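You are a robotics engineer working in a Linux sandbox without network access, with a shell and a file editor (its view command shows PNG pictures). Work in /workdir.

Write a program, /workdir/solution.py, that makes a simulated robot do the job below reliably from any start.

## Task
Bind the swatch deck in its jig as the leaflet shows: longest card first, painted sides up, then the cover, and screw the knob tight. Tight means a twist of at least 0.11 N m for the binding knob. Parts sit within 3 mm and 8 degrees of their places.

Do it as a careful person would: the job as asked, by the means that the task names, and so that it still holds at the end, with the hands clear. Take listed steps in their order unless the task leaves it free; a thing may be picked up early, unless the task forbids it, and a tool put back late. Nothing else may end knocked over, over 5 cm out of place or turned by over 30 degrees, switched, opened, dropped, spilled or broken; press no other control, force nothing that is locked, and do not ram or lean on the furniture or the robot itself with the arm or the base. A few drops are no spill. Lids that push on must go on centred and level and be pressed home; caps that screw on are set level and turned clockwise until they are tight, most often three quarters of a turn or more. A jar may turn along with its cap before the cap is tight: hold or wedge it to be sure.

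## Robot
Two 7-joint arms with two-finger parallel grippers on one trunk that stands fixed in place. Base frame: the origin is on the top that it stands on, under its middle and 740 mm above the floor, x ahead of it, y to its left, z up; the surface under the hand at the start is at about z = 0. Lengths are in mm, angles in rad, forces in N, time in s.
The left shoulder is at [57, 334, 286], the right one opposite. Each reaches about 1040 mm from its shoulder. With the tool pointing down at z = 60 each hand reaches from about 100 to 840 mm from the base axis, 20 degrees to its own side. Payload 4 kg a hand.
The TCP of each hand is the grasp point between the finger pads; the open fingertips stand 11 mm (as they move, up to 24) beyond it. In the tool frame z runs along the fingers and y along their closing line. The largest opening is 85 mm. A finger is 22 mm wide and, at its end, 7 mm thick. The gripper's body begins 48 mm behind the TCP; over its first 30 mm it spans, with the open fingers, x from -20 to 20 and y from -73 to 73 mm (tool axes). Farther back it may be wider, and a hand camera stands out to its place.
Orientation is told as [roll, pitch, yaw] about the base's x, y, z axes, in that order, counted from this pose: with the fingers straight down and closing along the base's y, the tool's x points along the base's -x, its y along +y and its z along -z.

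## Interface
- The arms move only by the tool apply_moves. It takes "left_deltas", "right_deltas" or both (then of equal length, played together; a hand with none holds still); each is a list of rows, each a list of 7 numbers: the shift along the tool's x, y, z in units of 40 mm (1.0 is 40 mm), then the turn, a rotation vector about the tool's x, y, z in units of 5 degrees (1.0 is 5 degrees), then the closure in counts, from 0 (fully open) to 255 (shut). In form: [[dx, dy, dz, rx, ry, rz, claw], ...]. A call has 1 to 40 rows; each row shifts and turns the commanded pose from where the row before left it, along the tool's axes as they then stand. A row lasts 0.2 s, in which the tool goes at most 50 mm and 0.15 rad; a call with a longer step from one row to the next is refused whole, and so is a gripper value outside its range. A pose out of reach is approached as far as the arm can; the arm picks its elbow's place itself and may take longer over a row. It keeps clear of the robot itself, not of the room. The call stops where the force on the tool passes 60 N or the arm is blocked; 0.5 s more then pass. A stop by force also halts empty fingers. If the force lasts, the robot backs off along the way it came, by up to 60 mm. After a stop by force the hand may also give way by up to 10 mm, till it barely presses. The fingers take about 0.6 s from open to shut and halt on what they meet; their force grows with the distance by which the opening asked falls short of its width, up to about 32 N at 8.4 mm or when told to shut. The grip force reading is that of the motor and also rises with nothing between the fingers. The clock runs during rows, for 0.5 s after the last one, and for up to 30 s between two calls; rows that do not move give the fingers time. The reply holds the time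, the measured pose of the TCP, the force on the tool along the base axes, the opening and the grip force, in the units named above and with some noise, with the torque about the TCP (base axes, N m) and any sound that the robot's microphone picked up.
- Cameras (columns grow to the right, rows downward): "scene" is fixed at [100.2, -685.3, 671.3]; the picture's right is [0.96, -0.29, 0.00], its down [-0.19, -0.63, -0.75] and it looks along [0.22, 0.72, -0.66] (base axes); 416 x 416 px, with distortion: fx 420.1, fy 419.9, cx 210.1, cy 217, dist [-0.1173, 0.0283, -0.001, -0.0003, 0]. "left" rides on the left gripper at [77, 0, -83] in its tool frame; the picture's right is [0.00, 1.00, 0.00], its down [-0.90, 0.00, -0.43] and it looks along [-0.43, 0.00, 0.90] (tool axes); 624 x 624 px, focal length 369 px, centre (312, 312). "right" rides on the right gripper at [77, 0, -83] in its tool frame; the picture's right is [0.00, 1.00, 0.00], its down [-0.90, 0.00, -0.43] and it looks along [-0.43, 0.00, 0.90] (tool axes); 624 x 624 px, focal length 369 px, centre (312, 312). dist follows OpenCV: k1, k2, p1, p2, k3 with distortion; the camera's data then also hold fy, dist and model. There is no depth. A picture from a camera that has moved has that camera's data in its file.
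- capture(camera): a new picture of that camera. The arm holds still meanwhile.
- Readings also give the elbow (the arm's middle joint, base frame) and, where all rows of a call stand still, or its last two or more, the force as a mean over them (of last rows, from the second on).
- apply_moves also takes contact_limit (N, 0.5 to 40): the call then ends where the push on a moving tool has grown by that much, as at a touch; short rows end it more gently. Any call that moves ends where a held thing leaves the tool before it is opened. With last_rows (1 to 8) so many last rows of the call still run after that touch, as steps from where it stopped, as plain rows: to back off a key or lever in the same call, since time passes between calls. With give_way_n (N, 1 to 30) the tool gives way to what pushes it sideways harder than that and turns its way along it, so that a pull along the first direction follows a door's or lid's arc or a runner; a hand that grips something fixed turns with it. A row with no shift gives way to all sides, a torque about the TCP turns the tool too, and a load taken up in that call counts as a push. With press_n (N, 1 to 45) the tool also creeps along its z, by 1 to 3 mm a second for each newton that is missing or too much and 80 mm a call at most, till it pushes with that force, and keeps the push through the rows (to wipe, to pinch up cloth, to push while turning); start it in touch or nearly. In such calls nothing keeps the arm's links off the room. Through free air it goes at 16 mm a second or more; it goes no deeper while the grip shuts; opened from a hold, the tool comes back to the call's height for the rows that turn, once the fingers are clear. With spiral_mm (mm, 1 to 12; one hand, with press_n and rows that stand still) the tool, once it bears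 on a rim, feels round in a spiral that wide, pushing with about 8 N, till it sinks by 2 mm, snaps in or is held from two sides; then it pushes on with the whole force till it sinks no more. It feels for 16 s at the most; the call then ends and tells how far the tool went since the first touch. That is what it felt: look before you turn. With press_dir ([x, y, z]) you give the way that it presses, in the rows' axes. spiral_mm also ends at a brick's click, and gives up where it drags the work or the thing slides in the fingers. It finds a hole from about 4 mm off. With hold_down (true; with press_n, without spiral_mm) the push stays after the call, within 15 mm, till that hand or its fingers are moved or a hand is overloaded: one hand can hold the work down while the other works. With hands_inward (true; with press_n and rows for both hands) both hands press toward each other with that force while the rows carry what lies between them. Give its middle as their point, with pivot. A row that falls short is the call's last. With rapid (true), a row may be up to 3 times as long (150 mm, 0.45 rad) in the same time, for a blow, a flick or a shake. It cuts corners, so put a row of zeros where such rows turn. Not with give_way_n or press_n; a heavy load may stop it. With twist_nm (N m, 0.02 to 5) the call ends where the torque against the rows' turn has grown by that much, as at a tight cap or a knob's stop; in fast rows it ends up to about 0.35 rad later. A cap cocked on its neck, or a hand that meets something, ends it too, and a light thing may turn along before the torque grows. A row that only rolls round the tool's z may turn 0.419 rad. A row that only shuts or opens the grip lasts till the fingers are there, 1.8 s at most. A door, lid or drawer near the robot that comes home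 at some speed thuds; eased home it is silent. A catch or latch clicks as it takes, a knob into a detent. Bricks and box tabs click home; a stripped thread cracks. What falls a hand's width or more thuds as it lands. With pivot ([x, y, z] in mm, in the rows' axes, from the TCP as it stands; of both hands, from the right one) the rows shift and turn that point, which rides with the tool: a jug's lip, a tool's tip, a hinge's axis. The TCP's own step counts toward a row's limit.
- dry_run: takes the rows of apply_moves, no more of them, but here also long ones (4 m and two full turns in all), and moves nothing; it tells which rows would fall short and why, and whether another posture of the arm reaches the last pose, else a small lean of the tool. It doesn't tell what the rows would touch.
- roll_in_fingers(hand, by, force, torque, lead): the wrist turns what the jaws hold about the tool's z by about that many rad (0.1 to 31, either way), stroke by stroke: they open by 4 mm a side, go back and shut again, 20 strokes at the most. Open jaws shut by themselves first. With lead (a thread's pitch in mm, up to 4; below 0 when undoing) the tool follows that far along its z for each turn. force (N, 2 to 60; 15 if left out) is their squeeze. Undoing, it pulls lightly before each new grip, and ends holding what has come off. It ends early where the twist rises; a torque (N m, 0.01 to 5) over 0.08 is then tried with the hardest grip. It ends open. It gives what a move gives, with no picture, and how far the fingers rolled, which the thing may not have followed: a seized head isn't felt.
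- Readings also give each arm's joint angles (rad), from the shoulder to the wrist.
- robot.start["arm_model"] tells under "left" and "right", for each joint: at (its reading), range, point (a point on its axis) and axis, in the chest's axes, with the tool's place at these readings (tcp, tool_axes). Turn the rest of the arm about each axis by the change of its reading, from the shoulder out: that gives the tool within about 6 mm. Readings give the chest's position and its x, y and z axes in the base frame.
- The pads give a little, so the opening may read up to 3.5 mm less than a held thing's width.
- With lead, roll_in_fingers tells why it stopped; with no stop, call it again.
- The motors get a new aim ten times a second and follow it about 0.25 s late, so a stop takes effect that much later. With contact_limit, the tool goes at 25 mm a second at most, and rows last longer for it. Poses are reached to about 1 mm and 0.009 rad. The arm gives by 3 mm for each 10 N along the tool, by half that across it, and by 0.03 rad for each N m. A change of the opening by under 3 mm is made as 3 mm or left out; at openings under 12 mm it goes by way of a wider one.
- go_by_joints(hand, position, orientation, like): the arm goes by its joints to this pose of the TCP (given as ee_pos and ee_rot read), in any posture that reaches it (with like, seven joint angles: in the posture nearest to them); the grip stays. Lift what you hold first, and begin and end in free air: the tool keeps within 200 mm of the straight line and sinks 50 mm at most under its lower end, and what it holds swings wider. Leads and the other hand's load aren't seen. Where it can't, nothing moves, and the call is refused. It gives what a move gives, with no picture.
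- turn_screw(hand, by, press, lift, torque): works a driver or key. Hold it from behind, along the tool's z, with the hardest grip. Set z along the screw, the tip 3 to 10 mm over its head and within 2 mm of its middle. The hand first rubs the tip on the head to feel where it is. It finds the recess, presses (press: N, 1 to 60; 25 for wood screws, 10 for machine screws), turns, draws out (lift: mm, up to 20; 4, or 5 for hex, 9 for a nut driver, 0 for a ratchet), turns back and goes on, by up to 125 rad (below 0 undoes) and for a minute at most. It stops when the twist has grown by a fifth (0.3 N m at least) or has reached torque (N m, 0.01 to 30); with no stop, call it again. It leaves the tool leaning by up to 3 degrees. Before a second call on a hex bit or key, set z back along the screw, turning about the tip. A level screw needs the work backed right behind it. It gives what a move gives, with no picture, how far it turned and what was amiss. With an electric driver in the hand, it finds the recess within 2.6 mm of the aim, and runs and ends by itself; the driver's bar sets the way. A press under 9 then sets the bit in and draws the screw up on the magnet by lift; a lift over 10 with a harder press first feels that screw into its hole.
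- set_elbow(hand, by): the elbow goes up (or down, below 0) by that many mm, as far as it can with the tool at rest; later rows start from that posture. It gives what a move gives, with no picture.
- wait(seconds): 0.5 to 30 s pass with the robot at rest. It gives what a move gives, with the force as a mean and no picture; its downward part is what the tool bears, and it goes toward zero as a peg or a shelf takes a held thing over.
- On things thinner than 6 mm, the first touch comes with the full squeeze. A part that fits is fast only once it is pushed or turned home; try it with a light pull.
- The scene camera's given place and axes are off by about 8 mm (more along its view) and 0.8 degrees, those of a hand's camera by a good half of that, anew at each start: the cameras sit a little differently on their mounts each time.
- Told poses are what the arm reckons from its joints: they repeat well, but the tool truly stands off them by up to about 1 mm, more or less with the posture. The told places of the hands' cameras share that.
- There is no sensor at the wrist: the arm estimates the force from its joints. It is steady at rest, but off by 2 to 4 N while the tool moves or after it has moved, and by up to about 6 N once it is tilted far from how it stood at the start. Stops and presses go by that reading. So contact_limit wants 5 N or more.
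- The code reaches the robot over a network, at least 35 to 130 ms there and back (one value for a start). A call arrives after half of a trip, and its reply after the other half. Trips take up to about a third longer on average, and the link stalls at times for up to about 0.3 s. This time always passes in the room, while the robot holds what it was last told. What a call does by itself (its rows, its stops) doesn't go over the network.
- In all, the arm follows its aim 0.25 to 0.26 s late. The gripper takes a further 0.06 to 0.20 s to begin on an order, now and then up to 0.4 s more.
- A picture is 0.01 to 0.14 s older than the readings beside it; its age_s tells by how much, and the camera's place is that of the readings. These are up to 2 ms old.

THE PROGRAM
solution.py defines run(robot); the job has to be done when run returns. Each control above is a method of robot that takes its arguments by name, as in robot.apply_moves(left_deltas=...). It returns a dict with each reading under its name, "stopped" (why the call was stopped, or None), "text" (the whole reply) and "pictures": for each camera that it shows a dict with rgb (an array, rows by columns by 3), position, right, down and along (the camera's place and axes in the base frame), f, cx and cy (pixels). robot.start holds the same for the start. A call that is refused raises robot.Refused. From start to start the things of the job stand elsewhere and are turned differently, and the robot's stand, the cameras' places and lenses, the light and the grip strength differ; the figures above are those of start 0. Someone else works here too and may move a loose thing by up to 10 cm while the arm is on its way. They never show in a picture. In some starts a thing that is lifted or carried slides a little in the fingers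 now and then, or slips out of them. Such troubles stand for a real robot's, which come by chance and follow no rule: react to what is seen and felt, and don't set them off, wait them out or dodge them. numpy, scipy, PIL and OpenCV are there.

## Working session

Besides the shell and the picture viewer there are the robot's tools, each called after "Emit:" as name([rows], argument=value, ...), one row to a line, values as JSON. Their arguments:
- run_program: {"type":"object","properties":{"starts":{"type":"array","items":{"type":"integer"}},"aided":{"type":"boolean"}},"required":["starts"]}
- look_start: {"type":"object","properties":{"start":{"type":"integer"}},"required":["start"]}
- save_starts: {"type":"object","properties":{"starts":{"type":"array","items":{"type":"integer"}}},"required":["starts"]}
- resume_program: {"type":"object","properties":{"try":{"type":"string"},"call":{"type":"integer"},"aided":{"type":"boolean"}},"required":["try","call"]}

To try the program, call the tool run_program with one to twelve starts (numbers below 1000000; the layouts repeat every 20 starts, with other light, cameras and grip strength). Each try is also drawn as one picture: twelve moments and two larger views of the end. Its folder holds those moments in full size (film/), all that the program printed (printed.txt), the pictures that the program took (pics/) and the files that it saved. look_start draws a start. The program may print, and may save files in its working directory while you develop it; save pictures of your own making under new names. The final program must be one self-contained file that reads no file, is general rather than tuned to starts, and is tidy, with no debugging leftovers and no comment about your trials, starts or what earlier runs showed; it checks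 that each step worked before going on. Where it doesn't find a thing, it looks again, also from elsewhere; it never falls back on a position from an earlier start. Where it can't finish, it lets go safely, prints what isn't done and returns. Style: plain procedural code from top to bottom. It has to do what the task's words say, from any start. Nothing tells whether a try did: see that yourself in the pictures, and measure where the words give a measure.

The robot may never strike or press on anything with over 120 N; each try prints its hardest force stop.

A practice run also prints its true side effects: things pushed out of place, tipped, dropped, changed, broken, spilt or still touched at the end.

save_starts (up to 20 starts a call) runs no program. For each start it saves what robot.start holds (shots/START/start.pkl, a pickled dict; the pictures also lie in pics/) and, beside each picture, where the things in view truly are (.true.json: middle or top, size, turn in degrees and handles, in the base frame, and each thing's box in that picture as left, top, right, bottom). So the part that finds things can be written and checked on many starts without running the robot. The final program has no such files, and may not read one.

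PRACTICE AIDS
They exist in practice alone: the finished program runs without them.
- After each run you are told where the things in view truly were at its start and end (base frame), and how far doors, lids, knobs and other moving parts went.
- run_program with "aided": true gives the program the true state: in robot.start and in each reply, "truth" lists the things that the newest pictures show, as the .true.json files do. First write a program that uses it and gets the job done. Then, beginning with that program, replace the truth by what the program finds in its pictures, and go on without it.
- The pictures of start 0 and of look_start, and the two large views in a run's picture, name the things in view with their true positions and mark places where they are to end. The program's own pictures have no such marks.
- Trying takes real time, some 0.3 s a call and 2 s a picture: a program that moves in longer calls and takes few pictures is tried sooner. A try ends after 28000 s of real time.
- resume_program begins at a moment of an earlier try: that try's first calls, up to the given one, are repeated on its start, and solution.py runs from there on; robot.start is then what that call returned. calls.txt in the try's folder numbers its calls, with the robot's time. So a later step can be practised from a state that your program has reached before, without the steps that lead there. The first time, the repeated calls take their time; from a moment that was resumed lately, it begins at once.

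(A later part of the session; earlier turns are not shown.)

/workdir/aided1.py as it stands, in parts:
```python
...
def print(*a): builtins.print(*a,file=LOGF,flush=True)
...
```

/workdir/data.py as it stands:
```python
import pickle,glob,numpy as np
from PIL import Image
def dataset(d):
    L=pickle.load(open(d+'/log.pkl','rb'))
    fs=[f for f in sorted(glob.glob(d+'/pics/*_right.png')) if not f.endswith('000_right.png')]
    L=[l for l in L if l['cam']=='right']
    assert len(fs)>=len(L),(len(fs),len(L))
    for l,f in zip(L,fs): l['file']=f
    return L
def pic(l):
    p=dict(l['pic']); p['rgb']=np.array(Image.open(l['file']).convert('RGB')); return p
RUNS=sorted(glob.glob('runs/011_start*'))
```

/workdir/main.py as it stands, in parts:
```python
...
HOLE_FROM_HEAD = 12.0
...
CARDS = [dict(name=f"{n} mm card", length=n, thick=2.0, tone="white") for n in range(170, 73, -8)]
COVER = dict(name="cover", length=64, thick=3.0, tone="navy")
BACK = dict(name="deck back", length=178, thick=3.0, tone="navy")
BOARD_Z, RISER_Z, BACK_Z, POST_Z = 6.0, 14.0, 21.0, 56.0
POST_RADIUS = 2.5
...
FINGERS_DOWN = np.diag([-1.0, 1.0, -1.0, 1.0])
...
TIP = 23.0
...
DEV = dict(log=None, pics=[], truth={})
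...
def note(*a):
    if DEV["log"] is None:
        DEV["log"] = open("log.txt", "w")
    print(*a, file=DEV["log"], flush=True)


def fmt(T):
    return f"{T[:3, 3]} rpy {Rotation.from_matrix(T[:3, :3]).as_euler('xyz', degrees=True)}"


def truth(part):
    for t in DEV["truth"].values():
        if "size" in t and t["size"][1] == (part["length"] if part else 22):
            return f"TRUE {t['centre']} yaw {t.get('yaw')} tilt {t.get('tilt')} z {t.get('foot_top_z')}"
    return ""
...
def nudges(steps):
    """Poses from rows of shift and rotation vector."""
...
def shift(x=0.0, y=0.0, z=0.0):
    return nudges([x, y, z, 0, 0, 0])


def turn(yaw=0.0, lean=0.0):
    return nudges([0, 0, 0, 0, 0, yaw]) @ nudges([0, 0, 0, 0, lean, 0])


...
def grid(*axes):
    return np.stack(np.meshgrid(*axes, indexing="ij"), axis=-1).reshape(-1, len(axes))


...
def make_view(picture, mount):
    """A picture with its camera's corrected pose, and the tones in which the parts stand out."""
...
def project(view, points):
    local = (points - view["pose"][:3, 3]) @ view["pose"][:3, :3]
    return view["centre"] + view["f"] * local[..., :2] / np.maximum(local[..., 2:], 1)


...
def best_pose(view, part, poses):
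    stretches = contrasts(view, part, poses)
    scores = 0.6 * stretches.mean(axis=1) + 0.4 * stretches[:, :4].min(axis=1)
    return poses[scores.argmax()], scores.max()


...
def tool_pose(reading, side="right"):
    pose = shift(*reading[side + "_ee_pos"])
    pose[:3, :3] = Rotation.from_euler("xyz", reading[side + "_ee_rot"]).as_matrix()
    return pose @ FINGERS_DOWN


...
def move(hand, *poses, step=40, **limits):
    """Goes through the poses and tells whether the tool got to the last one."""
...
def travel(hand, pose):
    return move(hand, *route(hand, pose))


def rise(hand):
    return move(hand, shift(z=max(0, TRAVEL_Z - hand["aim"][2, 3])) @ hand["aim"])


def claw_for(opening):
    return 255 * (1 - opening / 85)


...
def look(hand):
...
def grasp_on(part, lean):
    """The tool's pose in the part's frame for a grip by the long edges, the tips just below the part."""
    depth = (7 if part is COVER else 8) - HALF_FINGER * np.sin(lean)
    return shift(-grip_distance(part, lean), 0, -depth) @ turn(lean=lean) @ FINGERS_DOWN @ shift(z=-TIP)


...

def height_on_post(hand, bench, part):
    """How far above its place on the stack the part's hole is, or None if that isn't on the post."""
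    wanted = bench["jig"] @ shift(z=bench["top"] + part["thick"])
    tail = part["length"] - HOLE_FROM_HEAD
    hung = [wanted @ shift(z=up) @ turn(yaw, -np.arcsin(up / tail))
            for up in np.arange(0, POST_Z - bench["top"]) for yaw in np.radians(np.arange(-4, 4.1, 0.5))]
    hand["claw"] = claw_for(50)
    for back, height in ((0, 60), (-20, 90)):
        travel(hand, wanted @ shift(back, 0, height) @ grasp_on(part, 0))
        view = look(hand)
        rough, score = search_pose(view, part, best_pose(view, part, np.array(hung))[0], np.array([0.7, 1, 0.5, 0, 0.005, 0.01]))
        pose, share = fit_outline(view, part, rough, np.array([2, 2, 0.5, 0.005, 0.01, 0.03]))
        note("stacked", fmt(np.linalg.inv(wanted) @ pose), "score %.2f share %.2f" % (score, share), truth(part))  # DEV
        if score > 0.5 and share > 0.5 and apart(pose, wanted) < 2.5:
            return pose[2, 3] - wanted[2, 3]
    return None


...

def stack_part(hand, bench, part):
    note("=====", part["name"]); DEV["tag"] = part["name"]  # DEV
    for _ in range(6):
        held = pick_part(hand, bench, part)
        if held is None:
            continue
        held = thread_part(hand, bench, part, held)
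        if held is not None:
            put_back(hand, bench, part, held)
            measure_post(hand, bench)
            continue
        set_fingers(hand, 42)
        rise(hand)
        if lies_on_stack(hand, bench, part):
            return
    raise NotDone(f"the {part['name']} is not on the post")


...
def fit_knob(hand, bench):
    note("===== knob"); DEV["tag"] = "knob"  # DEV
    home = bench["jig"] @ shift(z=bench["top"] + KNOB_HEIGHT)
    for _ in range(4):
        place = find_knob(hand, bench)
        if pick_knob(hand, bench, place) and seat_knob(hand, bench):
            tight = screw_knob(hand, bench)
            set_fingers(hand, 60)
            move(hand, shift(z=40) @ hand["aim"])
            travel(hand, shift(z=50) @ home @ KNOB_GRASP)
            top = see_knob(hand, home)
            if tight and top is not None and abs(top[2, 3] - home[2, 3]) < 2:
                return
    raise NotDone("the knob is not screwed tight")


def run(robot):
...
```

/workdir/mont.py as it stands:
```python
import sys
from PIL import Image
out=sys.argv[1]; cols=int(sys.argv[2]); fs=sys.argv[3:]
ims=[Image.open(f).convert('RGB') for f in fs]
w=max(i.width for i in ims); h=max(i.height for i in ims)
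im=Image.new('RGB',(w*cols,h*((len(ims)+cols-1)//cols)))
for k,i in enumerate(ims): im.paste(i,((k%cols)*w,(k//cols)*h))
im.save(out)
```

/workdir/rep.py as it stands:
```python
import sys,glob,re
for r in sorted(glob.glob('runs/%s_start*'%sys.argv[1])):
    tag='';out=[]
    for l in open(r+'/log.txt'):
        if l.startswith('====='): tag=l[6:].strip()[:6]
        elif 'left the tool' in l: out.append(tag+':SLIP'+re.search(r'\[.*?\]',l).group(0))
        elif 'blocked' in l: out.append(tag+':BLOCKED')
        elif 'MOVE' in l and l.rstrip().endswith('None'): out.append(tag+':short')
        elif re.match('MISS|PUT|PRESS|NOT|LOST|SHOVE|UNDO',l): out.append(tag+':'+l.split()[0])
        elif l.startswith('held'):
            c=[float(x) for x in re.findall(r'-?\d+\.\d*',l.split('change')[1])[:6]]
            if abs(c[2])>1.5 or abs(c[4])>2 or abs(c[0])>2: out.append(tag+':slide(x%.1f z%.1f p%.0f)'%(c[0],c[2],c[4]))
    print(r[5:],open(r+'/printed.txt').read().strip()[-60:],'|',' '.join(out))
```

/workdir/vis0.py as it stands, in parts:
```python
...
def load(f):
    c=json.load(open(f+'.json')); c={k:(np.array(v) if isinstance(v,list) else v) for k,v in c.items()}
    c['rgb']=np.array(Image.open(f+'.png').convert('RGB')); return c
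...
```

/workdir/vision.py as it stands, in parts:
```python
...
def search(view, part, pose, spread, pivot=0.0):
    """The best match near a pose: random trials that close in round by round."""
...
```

Emit:
run_program(starts=[16,18,19,20,21,22,23,24], aided=true)

```text
start 16: the program ran to its end; ended at 568 s after 377 calls; force stops 0; side effects: none; picture: runs/016_start16/film.png
truly, at the start (base frame, mm): umber swatch card middle [354.0, -23.0, 15.0], turned -90.0 degrees; sienna swatch card middle [254.0, -257.0, 15.0], turned -90.0 degrees; sap swatch card middle [362.0, -389.0, 15.0], turned -90.0 degrees; leaf swatch card middle [366.0, 109.0, 15.0], turned -90.0 degrees; viridian swatch card middle [370.0, -191.0, 15.0], turned -90.0 degrees; cerulean swatch card middle [374.0, -323.0, 15.0], turned -90.0 degrees; ultramarine swatch card middle [234.0, 43.0, 15.0], turned -90.0 degrees; violet swatch card middle [382.0, 43.0, 15.0], turned -90.0 degrees; rose swatch card middle [226.0, -323.0, 15.0], turned -90.0 degrees; alizarin swatch card middle [222.0, -191.0, 15.0], turned -90.0 degrees; burnt orange swatch card middle [218.0, 109.0, 15.0], turned -90.0 degrees; gold swatch card middle [214.0, -389.0, 15.0], turned -90.0 degrees; lemon swatch card middle [402.0, -257.0, 15.0], turned -90.0 degrees; deck cover middle [207.0, -23.0, 16.0], turned -90.0 degrees; binding knob middle [429.0, -107.0, 15.0], turned 90.0 degrees; swatch leaflet middle [574.0, -127.0, 133.0], turned -91.0 degrees
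truly, at the end (base frame, mm): umber swatch card middle [302.0, -108.0, 23.0], turned -89.0 degrees; sienna swatch card middle [306.0, -108.0, 25.0], turned -89.0 degrees; sap swatch card middle [310.0, -108.0, 27.0], turned -89.0 degrees; leaf swatch card middle [314.0, -108.0, 29.0], turned -89.0 degrees; viridian swatch card middle [318.0, -108.0, 31.0], turned -89.0 degrees; cerulean swatch card middle [322.0, -108.0, 33.0], turned -89.0 degrees; ultramarine swatch card middle [326.0, -108.0, 35.0], turned -89.0 degrees; violet swatch card middle [330.0, -108.0, 37.0], turned -89.0 degrees; rose swatch card middle [334.0, -108.0, 39.0], turned -89.0 degrees; alizarin swatch card middle [338.0, -108.0, 41.0], turned -89.0 degrees; burnt orange swatch card middle [342.0, -108.0, 43.0], turned -89.0 degrees; gold swatch card middle [346.0, -108.0, 45.0], turned -89.0 degrees; lemon swatch card middle [350.0, -107.0, 47.0], turned -89.0 degrees; deck cover middle [355.0, -107.0, 49.0], turned -89.0 degrees; binding knob middle [375.0, -108.0, 59.0], turned -49.0 degrees; deck back middle [298.0, -107.0, 37.0], turned -90.0 degrees
The deck is bound and the knob is tight.

start 18: the program ran to its end; ended at 225 s after 192 calls; force stops 0; side effects: none; picture: runs/016_start18/film.png
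truly, at the start (base frame, mm): umber swatch card middle [354.0, 27.0, 15.0], turned -90.0 degrees; sienna swatch card middle [254.0, -207.0, 15.0], turned -90.0 degrees; sap swatch card middle [362.0, -339.0, 15.0], turned -90.0 degrees; leaf swatch card middle [366.0, 159.0, 15.0], turned -90.0 degrees; viridian swatch card middle [370.0, -141.0, 15.0], turned -90.0 degrees; cerulean swatch card middle [374.0, -273.0, 15.0], turned -90.0 degrees; ultramarine swatch card middle [234.0, 93.0, 15.0], turned -90.0 degrees; violet swatch card middle [382.0, 93.0, 15.0], turned -90.0 degrees; rose swatch card middle [226.0, -273.0, 15.0], turned -90.0 degrees; alizarin swatch card middle [222.0, -141.0, 15.0], turned -90.0 degrees; burnt orange swatch card middle [218.0, 159.0, 15.0], turned -90.0 degrees; gold swatch card middle [214.0, -339.0, 15.0], turned -90.0 degrees; lemon swatch card middle [402.0, -207.0, 15.0], turned -90.0 degrees; deck cover middle [207.0, 27.0, 16.0], turned -90.0 degrees; binding knob middle [420.0, -76.0, 15.0], turned -13.0 degrees; swatch leaflet middle [577.0, -43.0, 133.0], turned -91.0 degrees
truly, at the end (base frame, mm): umber swatch card middle [302.0, -57.0, 23.0], turned -90.0 degrees; sienna swatch card middle [306.0, -57.0, 25.0], turned -90.0 degrees; sap swatch card middle [311.0, -58.0, 27.0], turned -90.0 degrees; leaf swatch card middle [315.0, -57.0, 29.0], turned -90.0 degrees; viridian swatch card middle [319.0, -57.0, 31.0], turned -89.0 degrees; cerulean swatch card middle [324.0, -57.0, 42.0], turned -90.0 degrees; ultramarine swatch card middle [234.0, 93.0, 15.0], turned -90.0 degrees; violet swatch card middle [382.0, 93.0, 15.0], turned -90.0 degrees; rose swatch card middle [226.0, -273.0, 15.0], turned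 -90.0 degrees; alizarin swatch card middle [222.0, -141.0, 15.0], turned -90.0 degrees; burnt orange swatch card middle [218.0, 159.0, 15.0], turned -90.0 degrees; gold swatch card middle [214.0, -339.0, 15.0], turned -90.0 degrees; lemon swatch card middle [402.0, -207.0, 15.0], turned -90.0 degrees; deck cover middle [207.0, 27.0, 16.0], turned -90.0 degrees; binding knob middle [420.0, -76.0, 15.0], turned -13.0 degrees; blue t-shirt middle [283.0, 325.0, 24.0], its own corners (two of the hem, then the upper outer ends) [[291.0, 295.0, 1.0], [303.0, 317.0, 1.0], [260.0, 374.0, 1.0], [364.0, 309.0, 7.0]], the middle of its top edge [223.0, 324.0, 10.0], 23% lying open
Not done: the 130 mm card was not found

start 19: the program ran to its end; ended at 564 s after 377 calls; force stops 0; side effects: none; picture: runs/016_start19/film.png
truly, at the start (base frame, mm): umber swatch card middle [354.0, 27.0, 15.0], turned -90.0 degrees; sienna swatch card middle [254.0, -207.0, 15.0], turned -90.0 degrees; sap swatch card middle [362.0, -339.0, 15.0], turned -90.0 degrees; leaf swatch card middle [366.0, 159.0, 15.0], turned -90.0 degrees; viridian swatch card middle [370.0, -141.0, 15.0], turned -90.0 degrees; cerulean swatch card middle [374.0, -273.0, 15.0], turned -90.0 degrees; ultramarine swatch card middle [234.0, 93.0, 15.0], turned -90.0 degrees; violet swatch card middle [382.0, 93.0, 15.0], turned -90.0 degrees; rose swatch card middle [226.0, -273.0, 15.0], turned -90.0 degrees; alizarin swatch card middle [222.0, -141.0, 15.0], turned -90.0 degrees; burnt orange swatch card middle [218.0, 159.0, 15.0], turned -90.0 degrees; gold swatch card middle [214.0, -339.0, 15.0], turned -90.0 degrees; lemon swatch card middle [402.0, -207.0, 15.0], turned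 -90.0 degrees; deck cover middle [207.0, 27.0, 16.0], turned -90.0 degrees; binding knob middle [415.0, -84.0, 15.0], turned 9.0 degrees; swatch leaflet middle [578.0, -127.0, 133.0], turned -89.0 degrees
truly, at the end (base frame, mm): umber swatch card middle [302.0, -58.0, 23.0], turned -89.0 degrees; sienna swatch card middle [306.0, -58.0, 25.0], turned -90.0 degrees; sap swatch card middle [310.0, -58.0, 27.0], turned -89.0 degrees; leaf swatch card middle [314.0, -58.0, 29.0], turned -89.0 degrees; viridian swatch card middle [318.0, -58.0, 31.0], turned -89.0 degrees; cerulean swatch card middle [322.0, -58.0, 33.0], turned -89.0 degrees; ultramarine swatch card middle [325.0, -58.0, 35.0], turned -89.0 degrees; violet swatch card middle [330.0, -58.0, 37.0], turned -89.0 degrees; rose swatch card middle [334.0, -58.0, 39.0], turned -89.0 degrees; alizarin swatch card middle [337.0, -57.0, 41.0], turned -90.0 degrees; burnt orange swatch card middle [342.0, -57.0, 43.0], turned -89.0 degrees; gold swatch card middle [346.0, -57.0, 45.0], turned -90.0 degrees; lemon swatch card middle [350.0, -57.0, 47.0], turned -90.0 degrees; deck cover middle [355.0, -57.0, 49.0], turned -90.0 degrees; binding knob middle [375.0, -58.0, 59.0], turned -129.0 degrees; deck back middle [298.0, -58.0, 37.0], turned -90.0 degrees
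The deck is bound and the knob is tight.

start 20: the program ran to its end; ended at 587 s after 391 calls; force stops 0; side effects: none; picture: runs/016_start20/film.png
truly, at the start (base frame, mm): umber swatch card middle [404.0, 77.0, 15.0], turned -90.0 degrees; sienna swatch card middle [304.0, -157.0, 15.0], turned -90.0 degrees; sap swatch card middle [412.0, -289.0, 15.0], turned -90.0 degrees; leaf swatch card middle [416.0, 209.0, 15.0], turned -90.0 degrees; viridian swatch card middle [420.0, -91.0, 15.0], turned -90.0 degrees; cerulean swatch card middle [424.0, -223.0, 15.0], turned -90.0 degrees; ultramarine swatch card middle [284.0, 143.0, 15.0], turned -90.0 degrees; violet swatch card middle [432.0, 143.0, 15.0], turned -90.0 degrees; rose swatch card middle [276.0, -223.0, 15.0], turned -90.0 degrees; alizarin swatch card middle [272.0, -91.0, 15.0], turned -90.0 degrees; burnt orange swatch card middle [268.0, 209.0, 15.0], turned -90.0 degrees; gold swatch card middle [264.0, -289.0, 15.0], turned -90.0 degrees; lemon swatch card middle [452.0, -157.0, 15.0], turned -90.0 degrees; deck cover middle [257.0, 77.0, 16.0], turned -90.0 degrees; binding knob middle [491.0, 25.0, 15.0], turned 166.0 degrees; swatch leaflet middle [628.0, -56.0, 133.0], turned -91.0 degrees
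truly, at the end (base frame, mm): umber swatch card middle [352.0, -8.0, 23.0], turned -89.0 degrees; sienna swatch card middle [356.0, -8.0, 25.0], turned -89.0 degrees; sap swatch card middle [360.0, -8.0, 27.0], turned -89.0 degrees; leaf swatch card middle [364.0, -8.0, 29.0], turned -89.0 degrees; viridian swatch card middle [368.0, -8.0, 31.0], turned -89.0 degrees; cerulean swatch card middle [373.0, -8.0, 33.0], turned -89.0 degrees; ultramarine swatch card middle [376.0, -8.0, 35.0], turned -89.0 degrees; violet swatch card middle [381.0, -8.0, 37.0], turned -89.0 degrees; rose swatch card middle [384.0, -8.0, 39.0], turned -89.0 degrees; alizarin swatch card middle [389.0, -8.0, 41.0], turned -89.0 degrees; burnt orange swatch card middle [392.0, -8.0, 43.0], turned -89.0 degrees; gold swatch card middle [397.0, -7.0, 45.0], turned -89.0 degrees; lemon swatch card middle [401.0, -7.0, 47.0], turned -89.0 degrees; deck cover middle [406.0, -7.0, 49.0], turned -90.0 degrees; binding knob middle [426.0, -7.0, 59.0], turned 33.0 degrees; deck back middle [349.0, -8.0, 37.0], turned -90.0 degrees
The deck is bound and the knob is tight.

start 21: the program ran to its end; ended at 568 s after 377 calls; force stops 0; side effects: none; picture: runs/016_start21/film.png
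truly, at the start (base frame, mm): umber swatch card middle [304.0, 127.0, 15.0], turned -90.0 degrees; sienna swatch card middle [204.0, -107.0, 15.0], turned -90.0 degrees; sap swatch card middle [312.0, -239.0, 15.0], turned -90.0 degrees; leaf swatch card middle [316.0, 259.0, 15.0], turned -90.0 degrees; viridian swatch card middle [320.0, -41.0, 15.0], turned -90.0 degrees; cerulean swatch card middle [324.0, -173.0, 15.0], turned -90.0 degrees; ultramarine swatch card middle [184.0, 193.0, 15.0], turned -90.0 degrees; violet swatch card middle [332.0, 193.0, 15.0], turned -90.0 degrees; rose swatch card middle [176.0, -173.0, 15.0], turned -90.0 degrees; alizarin swatch card middle [172.0, -41.0, 15.0], turned -90.0 degrees; burnt orange swatch card middle [168.0, 259.0, 15.0], turned -90.0 degrees; gold swatch card middle [164.0, -239.0, 15.0], turned -90.0 degrees; lemon swatch card middle [352.0, -107.0, 15.0], turned -90.0 degrees; deck cover middle [157.0, 127.0, 16.0], turned -90.0 degrees; binding knob middle [346.0, 84.0, 15.0], turned 0.0 degrees; swatch leaflet middle [522.0, 19.0, 133.0], turned -90.0 degrees
truly, at the end (base frame, mm): umber swatch card middle [252.0, 42.0, 23.0], turned -90.0 degrees; sienna swatch card middle [256.0, 42.0, 25.0], turned -90.0 degrees; sap swatch card middle [261.0, 42.0, 27.0], turned -90.0 degrees; leaf swatch card middle [263.0, 42.0, 29.0], turned -90.0 degrees; viridian swatch card middle [268.0, 42.0, 31.0], turned -90.0 degrees; cerulean swatch card middle [272.0, 42.0, 33.0], turned -90.0 degrees; ultramarine swatch card middle [276.0, 42.0, 35.0], turned -90.0 degrees; violet swatch card middle [280.0, 42.0, 37.0], turned -90.0 degrees; rose swatch card middle [284.0, 42.0, 39.0], turned -90.0 degrees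; alizarin swatch card middle [288.0, 42.0, 41.0], turned -90.0 degrees; burnt orange swatch card middle [292.0, 43.0, 43.0], turned -90.0 degrees; gold swatch card middle [296.0, 42.0, 45.0], turned -90.0 degrees; lemon swatch card middle [300.0, 43.0, 47.0], turned -90.0 degrees; deck cover middle [304.0, 43.0, 49.0], turned -90.0 degrees; binding knob middle [325.0, 43.0, 59.0], turned 164.0 degrees; deck back middle [248.0, 42.0, 37.0], turned -89.0 degrees
The deck is bound and the knob is tight.

start 22: the program ran to its end; ended at 569 s after 388 calls; force stops 0; side effects: none; picture: runs/016_start22/film.png
truly, at the start (base frame, mm): umber swatch card middle [354.0, 127.0, 15.0], turned -90.0 degrees; sienna swatch card middle [254.0, -107.0, 15.0], turned -90.0 degrees; sap swatch card middle [362.0, -239.0, 15.0], turned -90.0 degrees; leaf swatch card middle [366.0, 259.0, 15.0], turned -90.0 degrees; viridian swatch card middle [370.0, -41.0, 15.0], turned -90.0 degrees; cerulean swatch card middle [374.0, -173.0, 15.0], turned -90.0 degrees; ultramarine swatch card middle [234.0, 193.0, 15.0], turned -90.0 degrees; violet swatch card middle [382.0, 193.0, 15.0], turned -90.0 degrees; rose swatch card middle [226.0, -173.0, 15.0], turned -90.0 degrees; alizarin swatch card middle [222.0, -41.0, 15.0], turned -90.0 degrees; burnt orange swatch card middle [218.0, 259.0, 15.0], turned -90.0 degrees; gold swatch card middle [214.0, -239.0, 15.0], turned -90.0 degrees; lemon swatch card middle [402.0, -107.0, 15.0], turned -90.0 degrees; deck cover middle [207.0, 127.0, 16.0], turned -90.0 degrees; binding knob middle [429.0, 43.0, 15.0], turned 90.0 degrees; swatch leaflet middle [574.0, 27.0, 133.0], turned -88.0 degrees
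truly, at the end (base frame, mm): umber swatch card middle [302.0, 44.0, 23.0], turned -91.0 degrees; sienna swatch card middle [306.0, 44.0, 25.0], turned -91.0 degrees; sap swatch card middle [310.0, 44.0, 27.0], turned -90.0 degrees; leaf swatch card middle [314.0, 44.0, 29.0], turned -90.0 degrees; viridian swatch card middle [318.0, 44.0, 31.0], turned -91.0 degrees; cerulean swatch card middle [322.0, 44.0, 33.0], turned -91.0 degrees; ultramarine swatch card middle [326.0, 44.0, 35.0], turned -91.0 degrees; violet swatch card middle [330.0, 44.0, 37.0], turned -91.0 degrees; rose swatch card middle [334.0, 44.0, 39.0], turned -91.0 degrees; alizarin swatch card middle [338.0, 44.0, 41.0], turned -91.0 degrees; burnt orange swatch card middle [342.0, 44.0, 43.0], turned -91.0 degrees; gold swatch card middle [346.0, 44.0, 45.0], turned -91.0 degrees; lemon swatch card middle [351.0, 44.0, 47.0], turned -90.0 degrees; deck cover middle [356.0, 44.0, 49.0], turned -90.0 degrees; binding knob middle [375.0, 43.0, 59.0], turned -46.0 degrees; deck back middle [298.0, 44.0, 37.0], turned -90.0 degrees
The deck is bound and the knob is tight.

start 23: the program ran to its end; ended at 567 s after 377 calls; force stops 0; side effects: none; picture: runs/016_start23/film.png
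truly, at the start (base frame, mm): umber swatch card middle [354.0, -23.0, 15.0], turned -90.0 degrees; sienna swatch card middle [254.0, -257.0, 15.0], turned -90.0 degrees; sap swatch card middle [362.0, -389.0, 15.0], turned -90.0 degrees; leaf swatch card middle [366.0, 109.0, 15.0], turned -90.0 degrees; viridian swatch card middle [370.0, -191.0, 15.0], turned -90.0 degrees; cerulean swatch card middle [374.0, -323.0, 15.0], turned -90.0 degrees; ultramarine swatch card middle [234.0, 43.0, 15.0], turned -90.0 degrees; violet swatch card middle [382.0, 43.0, 15.0], turned -90.0 degrees; rose swatch card middle [226.0, -323.0, 15.0], turned -90.0 degrees; alizarin swatch card middle [222.0, -191.0, 15.0], turned -90.0 degrees; burnt orange swatch card middle [218.0, 109.0, 15.0], turned -90.0 degrees; gold swatch card middle [214.0, -389.0, 15.0], turned -90.0 degrees; lemon swatch card middle [402.0, -257.0, 15.0], turned -90.0 degrees; deck cover middle [207.0, -23.0, 16.0], turned -90.0 degrees; binding knob middle [434.0, -128.0, 15.0], turned -142.0 degrees; thumb nut middle [311.0, -742.0, 9.0], turned 90.0 degrees
truly, at the end (base frame, mm): umber swatch card middle [302.0, -108.0, 23.0], turned -90.0 degrees; sienna swatch card middle [306.0, -108.0, 25.0], turned -90.0 degrees; sap swatch card middle [310.0, -108.0, 27.0], turned -90.0 degrees; leaf swatch card middle [314.0, -108.0, 29.0], turned -90.0 degrees; viridian swatch card middle [318.0, -108.0, 31.0], turned -90.0 degrees; cerulean swatch card middle [322.0, -108.0, 33.0], turned -90.0 degrees; ultramarine swatch card middle [326.0, -108.0, 35.0], turned -90.0 degrees; violet swatch card middle [330.0, -108.0, 37.0], turned -90.0 degrees; rose swatch card middle [334.0, -108.0, 39.0],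 turned -90.0 degrees; alizarin swatch card middle [338.0, -108.0, 41.0], turned -90.0 degrees; burnt orange swatch card middle [342.0, -108.0, 43.0], turned -90.0 degrees; gold swatch card middle [346.0, -108.0, 45.0], turned -90.0 degrees; lemon swatch card middle [350.0, -108.0, 47.0], turned -89.0 degrees; deck cover middle [355.0, -108.0, 49.0], turned -90.0 degrees; binding knob middle [376.0, -108.0, 59.0], turned 78.0 degrees; deck back middle [299.0, -108.0, 37.0], turned -90.0 degrees
The deck is bound and the knob is tight.

start 24: the program ran to its end; ended at 587 s after 377 calls; force stops 0; side effects: none; picture: runs/016_start24/film.png
truly, at the start (base frame, mm): umber swatch card middle [404.0, 127.0, 15.0], turned -90.0 degrees; sienna swatch card middle [304.0, -107.0, 15.0], turned -90.0 degrees; sap swatch card middle [412.0, -239.0, 15.0], turned -90.0 degrees; leaf swatch card middle [416.0, 259.0, 15.0], turned -90.0 degrees; viridian swatch card middle [420.0, -41.0, 15.0], turned -90.0 degrees; cerulean swatch card middle [424.0, -173.0, 15.0], turned -90.0 degrees; ultramarine swatch card middle [284.0, 193.0, 15.0], turned -90.0 degrees; violet swatch card middle [432.0, 193.0, 15.0], turned -90.0 degrees; rose swatch card middle [276.0, -173.0, 15.0], turned -90.0 degrees; alizarin swatch card middle [272.0, -41.0, 15.0], turned -90.0 degrees; burnt orange swatch card middle [268.0, 259.0, 15.0], turned -90.0 degrees; gold swatch card middle [264.0, -239.0, 15.0], turned -90.0 degrees; lemon swatch card middle [452.0, -107.0, 15.0], turned -90.0 degrees; deck cover middle [257.0, 127.0, 16.0], turned -90.0 degrees; binding knob middle [466.0, 50.0, 15.0], turned -122.0 degrees; deck back middle [348.0, 43.0, 37.0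], turned -90.0 degrees
truly, at the end (base frame, mm): umber swatch card middle [352.0, 43.0, 23.0], turned -90.0 degrees; sienna swatch card middle [357.0, 43.0, 25.0], turned -90.0 degrees; sap swatch card middle [360.0, 43.0, 27.0], turned -90.0 degrees; leaf swatch card middle [364.0, 43.0, 29.0], turned -90.0 degrees; viridian swatch card middle [368.0, 43.0, 31.0], turned -90.0 degrees; cerulean swatch card middle [372.0, 43.0, 33.0], turned -90.0 degrees; ultramarine swatch card middle [376.0, 43.0, 35.0], turned -90.0 degrees; violet swatch card middle [380.0, 43.0, 37.0], turned -90.0 degrees; rose swatch card middle [384.0, 43.0, 39.0], turned -90.0 degrees; alizarin swatch card middle [388.0, 43.0, 41.0], turned -90.0 degrees; burnt orange swatch card middle [392.0, 43.0, 43.0], turned -90.0 degrees; gold swatch card middle [396.0, 43.0, 45.0], turned -90.0 degrees; lemon swatch card middle [400.0, 43.0, 47.0], turned -90.0 degrees; deck cover middle [405.0, 43.0, 49.0], turned -90.0 degrees; binding knob middle [425.0, 44.0, 59.0], turned 92.0 degrees; deck back middle [348.0, 43.0, 37.0], turned -89.0 degrees
The deck is bound and the knob is tight.
```

```bash
cd /workdir && cp main.py main_v2.py
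python3 rep.py 016; sed -n '/===== 130/,$p' runs/016_start18/log.txt | grep -v " pic" | cut -c1-250
python3 - <<'EOF'
from data import *
import subprocess
L=dataset('runs/016_start18')
k=[i for i,l in enumerate(L) if l['tag']=='130 mm card']
print(k)
subprocess.run(['python3','mont.py','m.png','3']+[L[i]['file'] for i in k[2:5]])
EOF
```

```text
016_start16 The deck is bound and the knob is tight. | 
016_start18 Not done: the 130 mm card was not found | 130 mm:PRESS 130 mm:PRESS 130 mm:PRESS 130 mm:PRESS
016_start19 The deck is bound and the knob is tight. | 
016_start20 The deck is bound and the knob is tight. | 98 mm :PRESS 98 mm :PRESS
016_start21 The deck is bound and the knob is tight. | 
016_start22 The deck is bound and the knob is tight. | 
016_start23 The deck is bound and the knob is tight. | 146 mm:slide(x0.1 z-2.2 p-0)
016_start24 The deck is bound and the knob is tight. | :short 146 mm:short
===== 130 mm card
lying [ 427.79 -271.88   15.98] rpy [-0.    0.06  0.04] score 1.00 share 1.00 TRUE [374.0, -273.0, 15.0] yaw -90.0 tilt 0 z [14.0, 16.0]
grip 36.0 23.9 lean 0.0
held 0.2 [376.03 -55.46  74.39] rpy [ 2.65 -0.08  0.09] change [-0.16  0.72  0.41] rpy [ 2.65 -0.14  0.05] score 1.00 share 1.00 TRUE [323.0, -56.0, 73.0] yaw -90.0 tilt 3 z [71.0, 75.0]
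held 0.2 [376.32 -55.95  53.37] rpy [ 0.07 -0.06  0.12] change [ 0.09 -0.15 -0.02] rpy [-0.06  0.02  0.01] score 1.00 share 0.99 TRUE [323.0, -57.0, 52.0] yaw -90.0 tilt 0 z [51.0, 53.0]
hole - post [ 0.45  0.14 53.37] force [-0.5, 1.5, 0.9] lowest 38.4
stacked [ 0.6   0.39 18.61] rpy [-0.11 -7.96  0.09] score 1.00 share 0.96 TRUE [324.0, -57.0, 42.0] yaw -90.0 tilt 9 z [32.0, 53.0]
PRESS
   MOVE [357.87 -56.12  55.  ] rpy [0.   0.   0.09] err [  0.07   0.22 -19.1 ] [ 3.    2.   -1.41] [-0.5, 0.3, 0.6] stopped in row 7 (right hand): the force on the tool changed by as much as was asked; the commanded pose now lies on the row's line, a
stacked [ 0.86  0.35 18.63] rpy [-0.02 -8.03  0.09] score 1.00 share 0.95 TRUE [324.0, -57.0, 42.0] yaw -90.0 tilt 9 z [32.0, 53.0]
PRESS
   MOVE [357.87 -56.12  55.  ] rpy [0.   0.   0.09] err [ -0.33  -0.18 -19.  ] [-2.   0.  -0.4] [-0.2, -0.9, 2.1] stopped in row 7 (right hand): the force on the tool changed by as much as was asked; the commanded pose now lies on the row's line, as 
stacked [ 0.54  0.52 18.87] rpy [ 0.02 -8.04  0.08] score 1.00 share 0.96 TRUE [324.0, -57.0, 42.0] yaw -90.0 tilt 9 z [32.0, 53.0]
PRESS
   MOVE [357.87 -56.12  55.  ] rpy [0.   0.   0.09] err [  0.67  -0.38 -18.8 ] [-3.   0.  -0.4] [-0.5, 1.1, 2.2] stopped in row 7 (right hand): the force on the tool changed by as much as was asked; the commanded pose now lies on the row's line, as f
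stacked [ 0.74  0.44 18.56] rpy [-0.11 -7.87  0.06] score 1.00 share 0.96 TRUE [324.0, -57.0, 42.0] yaw -90.0 tilt 9 z [32.0, 53.0]
PRESS
   MOVE [357.87 -56.12  55.  ] rpy [0.   0.   0.09] err [ -0.33   0.02 -18.8 ] [ 7.    2.   -0.41] [-0.5, 0.6, 2.0] stopped in row 7 (right hand): the force on the tool changed by as much as was asked; the commanded pose now lies on the row's line, a
[27, 28, 29, 30, 31, 32, 33, 34, 35, 36, 37, 38]
```

View /workdir/m.png

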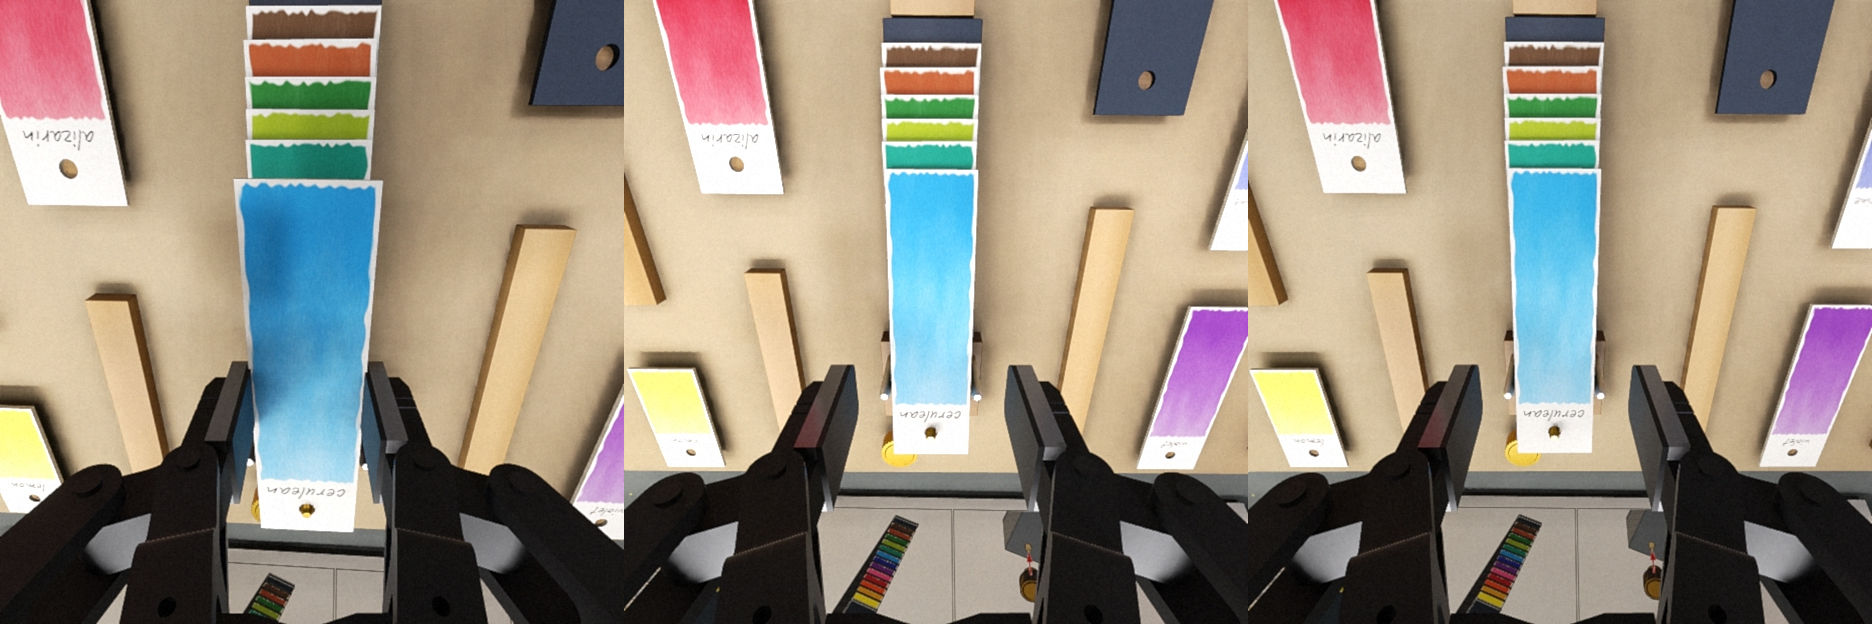

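```bash
cd /workdir && python3 - <<'EOF'
from data import *
import cv2, main as M
t=[]
for r in ('runs/016_start18','runs/016_start20','runs/016_start22'):
    L=dataset(r)
    for i in (8,10):
        v=M.make_view(pic(L[i]),L[-1]['mount']); v['raw']=pic(L[i])['rgb']
        db=L[6]['truth']['deck back']['centre']
        u=M.project(v,np.array([db[0]+77.,db[1],46])).astype(int)
        if i==10: t.append(cv2.resize(v['raw'][u[1]-40:u[1]+40,u[0]-30:u[0]+30],(420,560),interpolation=cv2.INTER_CUBIC))
Image.fromarray(np.hstack(t)).save('m.png')
EOF
grep -n "capture" runs/016_start18/calls.txt | sed -n 29,32p | cut -c1-100; sed -n '/===== 98/,/===== 90/p' runs/016_start20/log.txt | grep -v " pic" | cut -c1-170
```

```text
144:144 165.9 s capture
148:148 169.8 s capture
155:155 177.1 s capture
161:161 184.5 s capture
===== 98 mm card
lying [308.78 -91.34  16.03] rpy [-0.    0.01  0.08] score 0.99 share 1.00 TRUE [272.0, -91.0, 15.0] yaw -90.0 tilt 0 z [14.0, 16.0]
grip 36.1 24.8 lean 0.0
held 0.2 [425.8   -7.71  74.8 ] rpy [-1.39  0.09  0.15] change [-0.18 -0.47  0.37] rpy [-1.39  0.08  0.07] score 0.99 share 0.98 TRUE [389.0, -7.0, 74.0] yaw -90.0 tilt 1
held 0.2 [425.55  -6.95  53.05] rpy [0.11 0.05 0.14] change [-0.03  0.08 -0.09] rpy [ 0.07 -0.1  -0.01] score 1.00 share 0.97 TRUE [389.0, -6.0, 52.0] yaw -90.0 tilt 0 z 
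hole - post [ 0.35  0.48 53.05] force [0.5, 0.1, 1.1] lowest 45.3
stacked [0.51 0.77 8.55] rpy [-0.12 -5.86  0.19] score 0.49 share 0.63 TRUE [389.0, -6.0, 40.0] yaw -90.0 tilt 0 z [39.0, 41.0]
stacked [0.25 0.13 8.82] rpy [ 0.03 -5.23 -0.27] score 0.51 share 0.70 TRUE [389.0, -6.0, 40.0] yaw -90.0 tilt 0 z [39.0, 41.0]
PRESS
stacked [0.54 0.18 5.22] rpy [-0.1  -2.35 -0.01] score 0.50 share 0.74 TRUE [389.0, -6.0, 40.0] yaw -90.0 tilt 0 z [39.0, 41.0]
stacked [-0.6   0.6   2.69] rpy [-0.12  1.41  0.22] score 0.97 share 0.97 TRUE [389.0, -6.0, 40.0] yaw -90.0 tilt 0 z [39.0, 41.0]
PRESS
stacked [0.07 0.5  1.59] rpy [0.16 1.13 0.19] score 0.97 share 0.95 TRUE [389.0, -6.0, 40.0] yaw -90.0 tilt 0 z [39.0, 41.0]
===== 90 mm card
```

View /workdir/m.png

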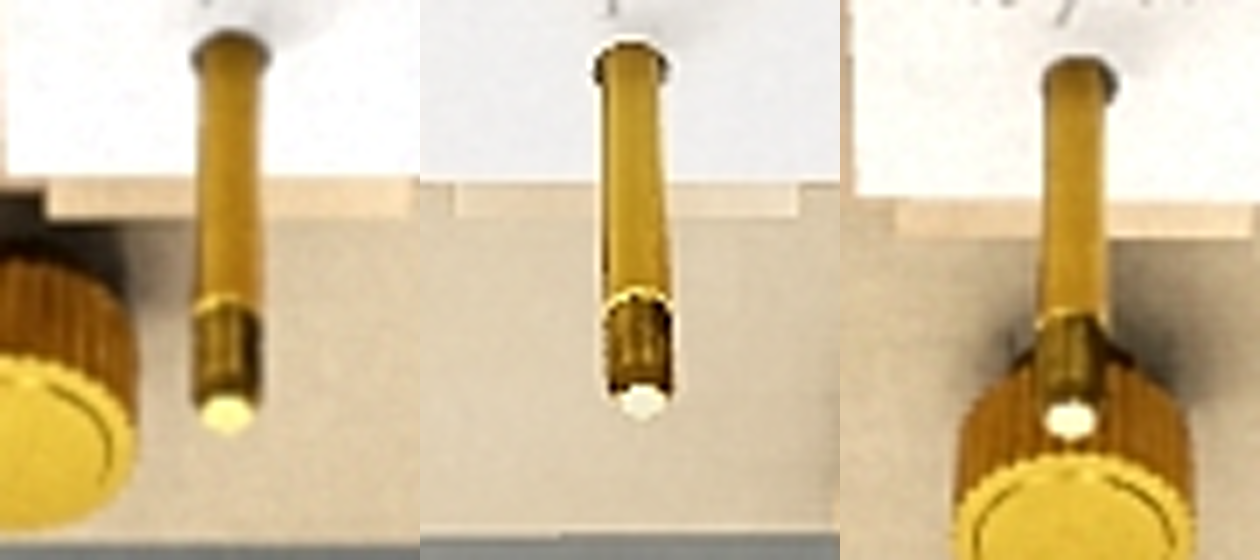

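```bash
cd /workdir
cat > t7.py <<'EOF'
from data import *
import main as M, numpy as np, re, glob, pickle
M.note=lambda *a:None
S=[]
for r in sorted(glob.glob('runs/01[3456]_start*')):
    L=dataset(r); lines=open(r+'/log.txt').read().splitlines(); post=None; jy=0
    for k,l in enumerate(lines):
        if l.startswith('post'): post=[float(x) for x in re.findall(r'-?\d+\.\d*',l)[:2]]
        if l.startswith('jig ['): jy=np.radians(float(re.findall(r'-?\d+\.\d*',l)[5]))
        if l.startswith('  pic'): i=int(l.split()[1])
        if l.startswith('stacked'):
            parts=M.CARDS+[M.COVER]; n=[p['name'] for p in parts].index(L[i]['tag'])
            S.append((r,L[i],M.shift(*post)@M.turn(jy),n,int(re.search(r'tilt (\d+)',l).group(1))))
pickle.dump(S,open('stacked.pkl','wb')); print(len(S))
R=[]
for r,l,jig,n,tilt in S:
    part=(M.CARDS+[M.COVER])[n]; top=21+2*n; v=M.make_view(pic(l),l['mount'])
    tail=part['length']-12; near=np.linspace(-1.2,1.2,5)
    play=M.nudges(M.grid(near,near,[0],[0],[0],np.radians(np.arange(-4,4.1,0.4))))
    sc=[]
    for z in (top,49.4):
        up=z-top
        sc.append(M.best_pose(v,part,jig@M.shift(z=z+part['thick'])@play@M.turn(0,-np.arcsin(up/tail)))[1])
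    R.append((n,tilt,*sc))
    if tilt>1 or sc[0]<0.75 or sc[0]-sc[1]<0.1: print(r[5:],n,tilt,np.round(sc,2))
R=np.array(R); f=R[:,1]<2
print(np.percentile(R[f,2],[0,5,50]),np.percentile((R[:,2]-R[:,3])[f],[0,5,50]))
EOF
python3 t7.py
```

```text
193
015_start16 10 6 [0.32 1.  ]
015_start16 10 6 [0.33 1.  ]
015_start17 13 2 [0.96 0.73]
016_start18 5 9 [0.18 1.  ]
016_start18 5 9 [0.17 1.  ]
016_start18 5 9 [0.16 1.  ]
016_start18 5 9 [0.17 1.  ]
[0.79 0.86 0.95] [0.13 0.32 0.55]
```

```bash
cd /workdir && python3 - <<'EOF'
s=open('main.py').read()
a=s.index("def height_on_post("); b=s.index("def stack_part(")
s=s[:a]+'''def rests_at(hand, bench, part):
    """The height at which the part sits on the post: on the stack, or on the post's shoulder. Else None."""
    near = np.linspace(-1.2, 1.2, 5)
    play = nudges(grid(near, near, [0], [0], [0], np.radians(np.arange(-4, 4.1, 0.4))))
    hand["claw"] = claw_for(50)
    for back, height in ((0, 60), (-20, 90)):
        travel(hand, bench["jig"] @ shift(back, 0, bench["top"] + height) @ grasp_on(part, 0))
        view = look(hand)
        scores = {}
        for z in (bench["top"], SHOULDER_Z):
            slope = np.arcsin((z - bench["top"]) / (part["length"] - HOLE_FROM_HEAD))
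            scores[z] = best_pose(view, part, bench["jig"] @ shift(z=z + part["thick"]) @ play @ turn(lean=-slope))[1]
        note("stacked", scores, truth(part))  # DEV
        if max(scores.values()) > 0.68:
            return max(scores, key=scores.get)
    return None


def press_down(hand, bench, part):
    """Works a part off the post's shoulder and down onto the stack, with the shut fingertips."""
    note("PRESS")  # DEV
    shoulder = bench["jig"] @ shift(-18, 0, SHOULDER_Z + part["thick"] + TIP) @ FINGERS_DOWN
    hand["claw"] = claw_for(0)
    if travel(hand, shift(z=10) @ shoulder) and move(hand, shift(z=2) @ shoulder):
        reading = hand["robot"].apply_moves(right_deltas=[[0, 0, 0, 0, 0, 0, hand["claw"]]] * 3, press_n=8, spiral_mm=2)
        hand.update(reading=reading, aim=tool_pose(reading))
        note("pressed", fmt(hand["aim"]), reading["stopped"], reading["text"][:600])  # DEV
    rise(hand)


def lies_on_stack(hand, bench, part):
    """Whether the part is on the post and, pushed down if need be, flat on the stack."""
    for _ in range(4):
        height = rests_at(hand, bench, part)
        if height is None:
            return False
        if height == bench["top"]:
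            bench.update(top=bench["top"] + part["thick"], top_part=part)
            return True
        press_down(hand, bench, part)
    return False


'''+s[b:]
s=s.replace("BOARD_Z, RISER_Z, BACK_Z, POST_Z = 6.0, 14.0, 21.0, 56.0","BOARD_Z, RISER_Z, BACK_Z, SHOULDER_Z, POST_Z = 6.0, 14.0, 21.0, 49.4, 56.0")
s=s.replace('''    note("=====", part["name"]); DEV["tag"] = part["name"]  # DEV
''','''    mark(hand, bench, part["name"])  # DEV
''').replace('''note("===== knob"); DEV["tag"] = "knob"  # DEV''','''mark(hand, bench, "knob")  # DEV''')
s=s.replace('''def fmt(T):''','''def mark(hand, bench, tag):
    note("=====", tag, "t", hand["reading"]["time"])
    DEV["tag"] = tag
    DEV.setdefault("states", {})[tag] = pickle.dumps((hand["mount"], bench, hand["reading"]["time"]))
    pickle.dump(DEV["states"], open("states.pkl", "wb"))


def fmt(T):''')
open('main.py','w').write(s)
EOF
cat > mktest.py <<'EOF'
"""mktest.py RUN TAG snippetfile : solution.py = main.py + snippet, with hand/bench as they were at TAG; prints call number"""
import sys,pickle,base64,os,re,numpy as np
run,tag,snip=sys.argv[1:4]
import main as M
if os.path.exists(f'runs/{run}/states.pkl'):
    blob=pickle.load(open(f'runs/{run}/states.pkl','rb'))[tag]
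else:
    S=[s for s in pickle.load(open('stacked.pkl','rb')) if s[0].endswith(run) and s[1]['tag']==tag][0]
    blob=pickle.dumps((S[1]['mount'],dict(jig=S[2],places={},risers={},top=21+2*S[3],top_part=M.CARDS[0]),0))
t=pickle.loads(blob)[2]
calls=[l.split() for l in open(f'runs/{run}/calls.txt') if l[0].isdigit()]
print('call',[c[0] for c in calls if float(c[1])<=t+0.06][-1:] )
s=open('main.py').read()+f'''

import base64
def run(robot):
    mount, bench, _ = pickle.loads(base64.b64decode({base64.b64encode(blob)!r}))
    reading = robot.wait(seconds=0.5)
    hand = dict(robot=robot, reading=reading, aim=tool_pose(reading), claw=claw_for(reading["right_gripper_width"]), mount=mount)
    PARTS = CARDS + [COVER]
    part = ([p for p in PARTS if p["name"] == {tag!r}] + [None])[0]
'''+''.join('    '+l for l in open(snip))
compile(s,'s','exec'); open('solution.py','w').write(s)
EOF
echo 'print(lies_on_stack(hand,bench,part))' > snip.py; python3 mktest.py 016_start18 "130 mm card" snip.py
```

```text
call []
```

Emit:
resume_program(try="016_start18", call=155, aided=true)

```text
start 18: the program ran to its end; ended at 195 s after 11 calls; force stops 0; side effects: none; picture: runs/017_start18/film.png
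truly, at the start (base frame, mm): umber swatch card middle [354.0, 27.0, 15.0], turned -90.0 degrees; sienna swatch card middle [254.0, -207.0, 15.0], turned -90.0 degrees; sap swatch card middle [362.0, -339.0, 15.0], turned -90.0 degrees; leaf swatch card middle [366.0, 159.0, 15.0], turned -90.0 degrees; viridian swatch card middle [370.0, -141.0, 15.0], turned -90.0 degrees; cerulean swatch card middle [374.0, -273.0, 15.0], turned -90.0 degrees; ultramarine swatch card middle [234.0, 93.0, 15.0], turned -90.0 degrees; violet swatch card middle [382.0, 93.0, 15.0], turned -90.0 degrees; rose swatch card middle [226.0, -273.0, 15.0], turned -90.0 degrees; alizarin swatch card middle [222.0, -141.0, 15.0], turned -90.0 degrees; burnt orange swatch card middle [218.0, 159.0, 15.0], turned -90.0 degrees; gold swatch card middle [214.0, -339.0, 15.0], turned -90.0 degrees; lemon swatch card middle [402.0, -207.0, 15.0], turned -90.0 degrees; deck cover middle [207.0, 27.0, 16.0], turned -90.0 degrees; binding knob middle [420.0, -76.0, 15.0], turned -13.0 degrees; swatch leaflet middle [577.0, -43.0, 133.0], turned -91.0 degrees
truly, at the end (base frame, mm): umber swatch card middle [302.0, -57.0, 23.0], turned -90.0 degrees; sienna swatch card middle [306.0, -57.0, 25.0], turned -89.0 degrees; sap swatch card middle [311.0, -57.0, 27.0], turned -90.0 degrees; leaf swatch card middle [315.0, -57.0, 29.0], turned -90.0 degrees; viridian swatch card middle [318.0, -57.0, 31.0], turned -89.0 degrees; cerulean swatch card middle [323.0, -57.0, 33.0], turned -89.0 degrees; ultramarine swatch card middle [234.0, 93.0, 15.0], turned -90.0 degrees; violet swatch card middle [382.0, 93.0, 15.0], turned -90.0 degrees; rose swatch card middle [226.0, -273.0, 15.0], turned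 -90.0 degrees; alizarin swatch card middle [222.0, -141.0, 15.0], turned -90.0 degrees; burnt orange swatch card middle [218.0, 159.0, 15.0], turned -90.0 degrees; gold swatch card middle [214.0, -339.0, 15.0], turned -90.0 degrees; lemon swatch card middle [402.0, -207.0, 15.0], turned -90.0 degrees; deck cover middle [207.0, 27.0, 16.0], turned -90.0 degrees; binding knob middle [420.0, -76.0, 15.0], turned -13.0 degrees; deck back middle [299.0, -56.0, 37.0], turned -90.0 degrees
True
```

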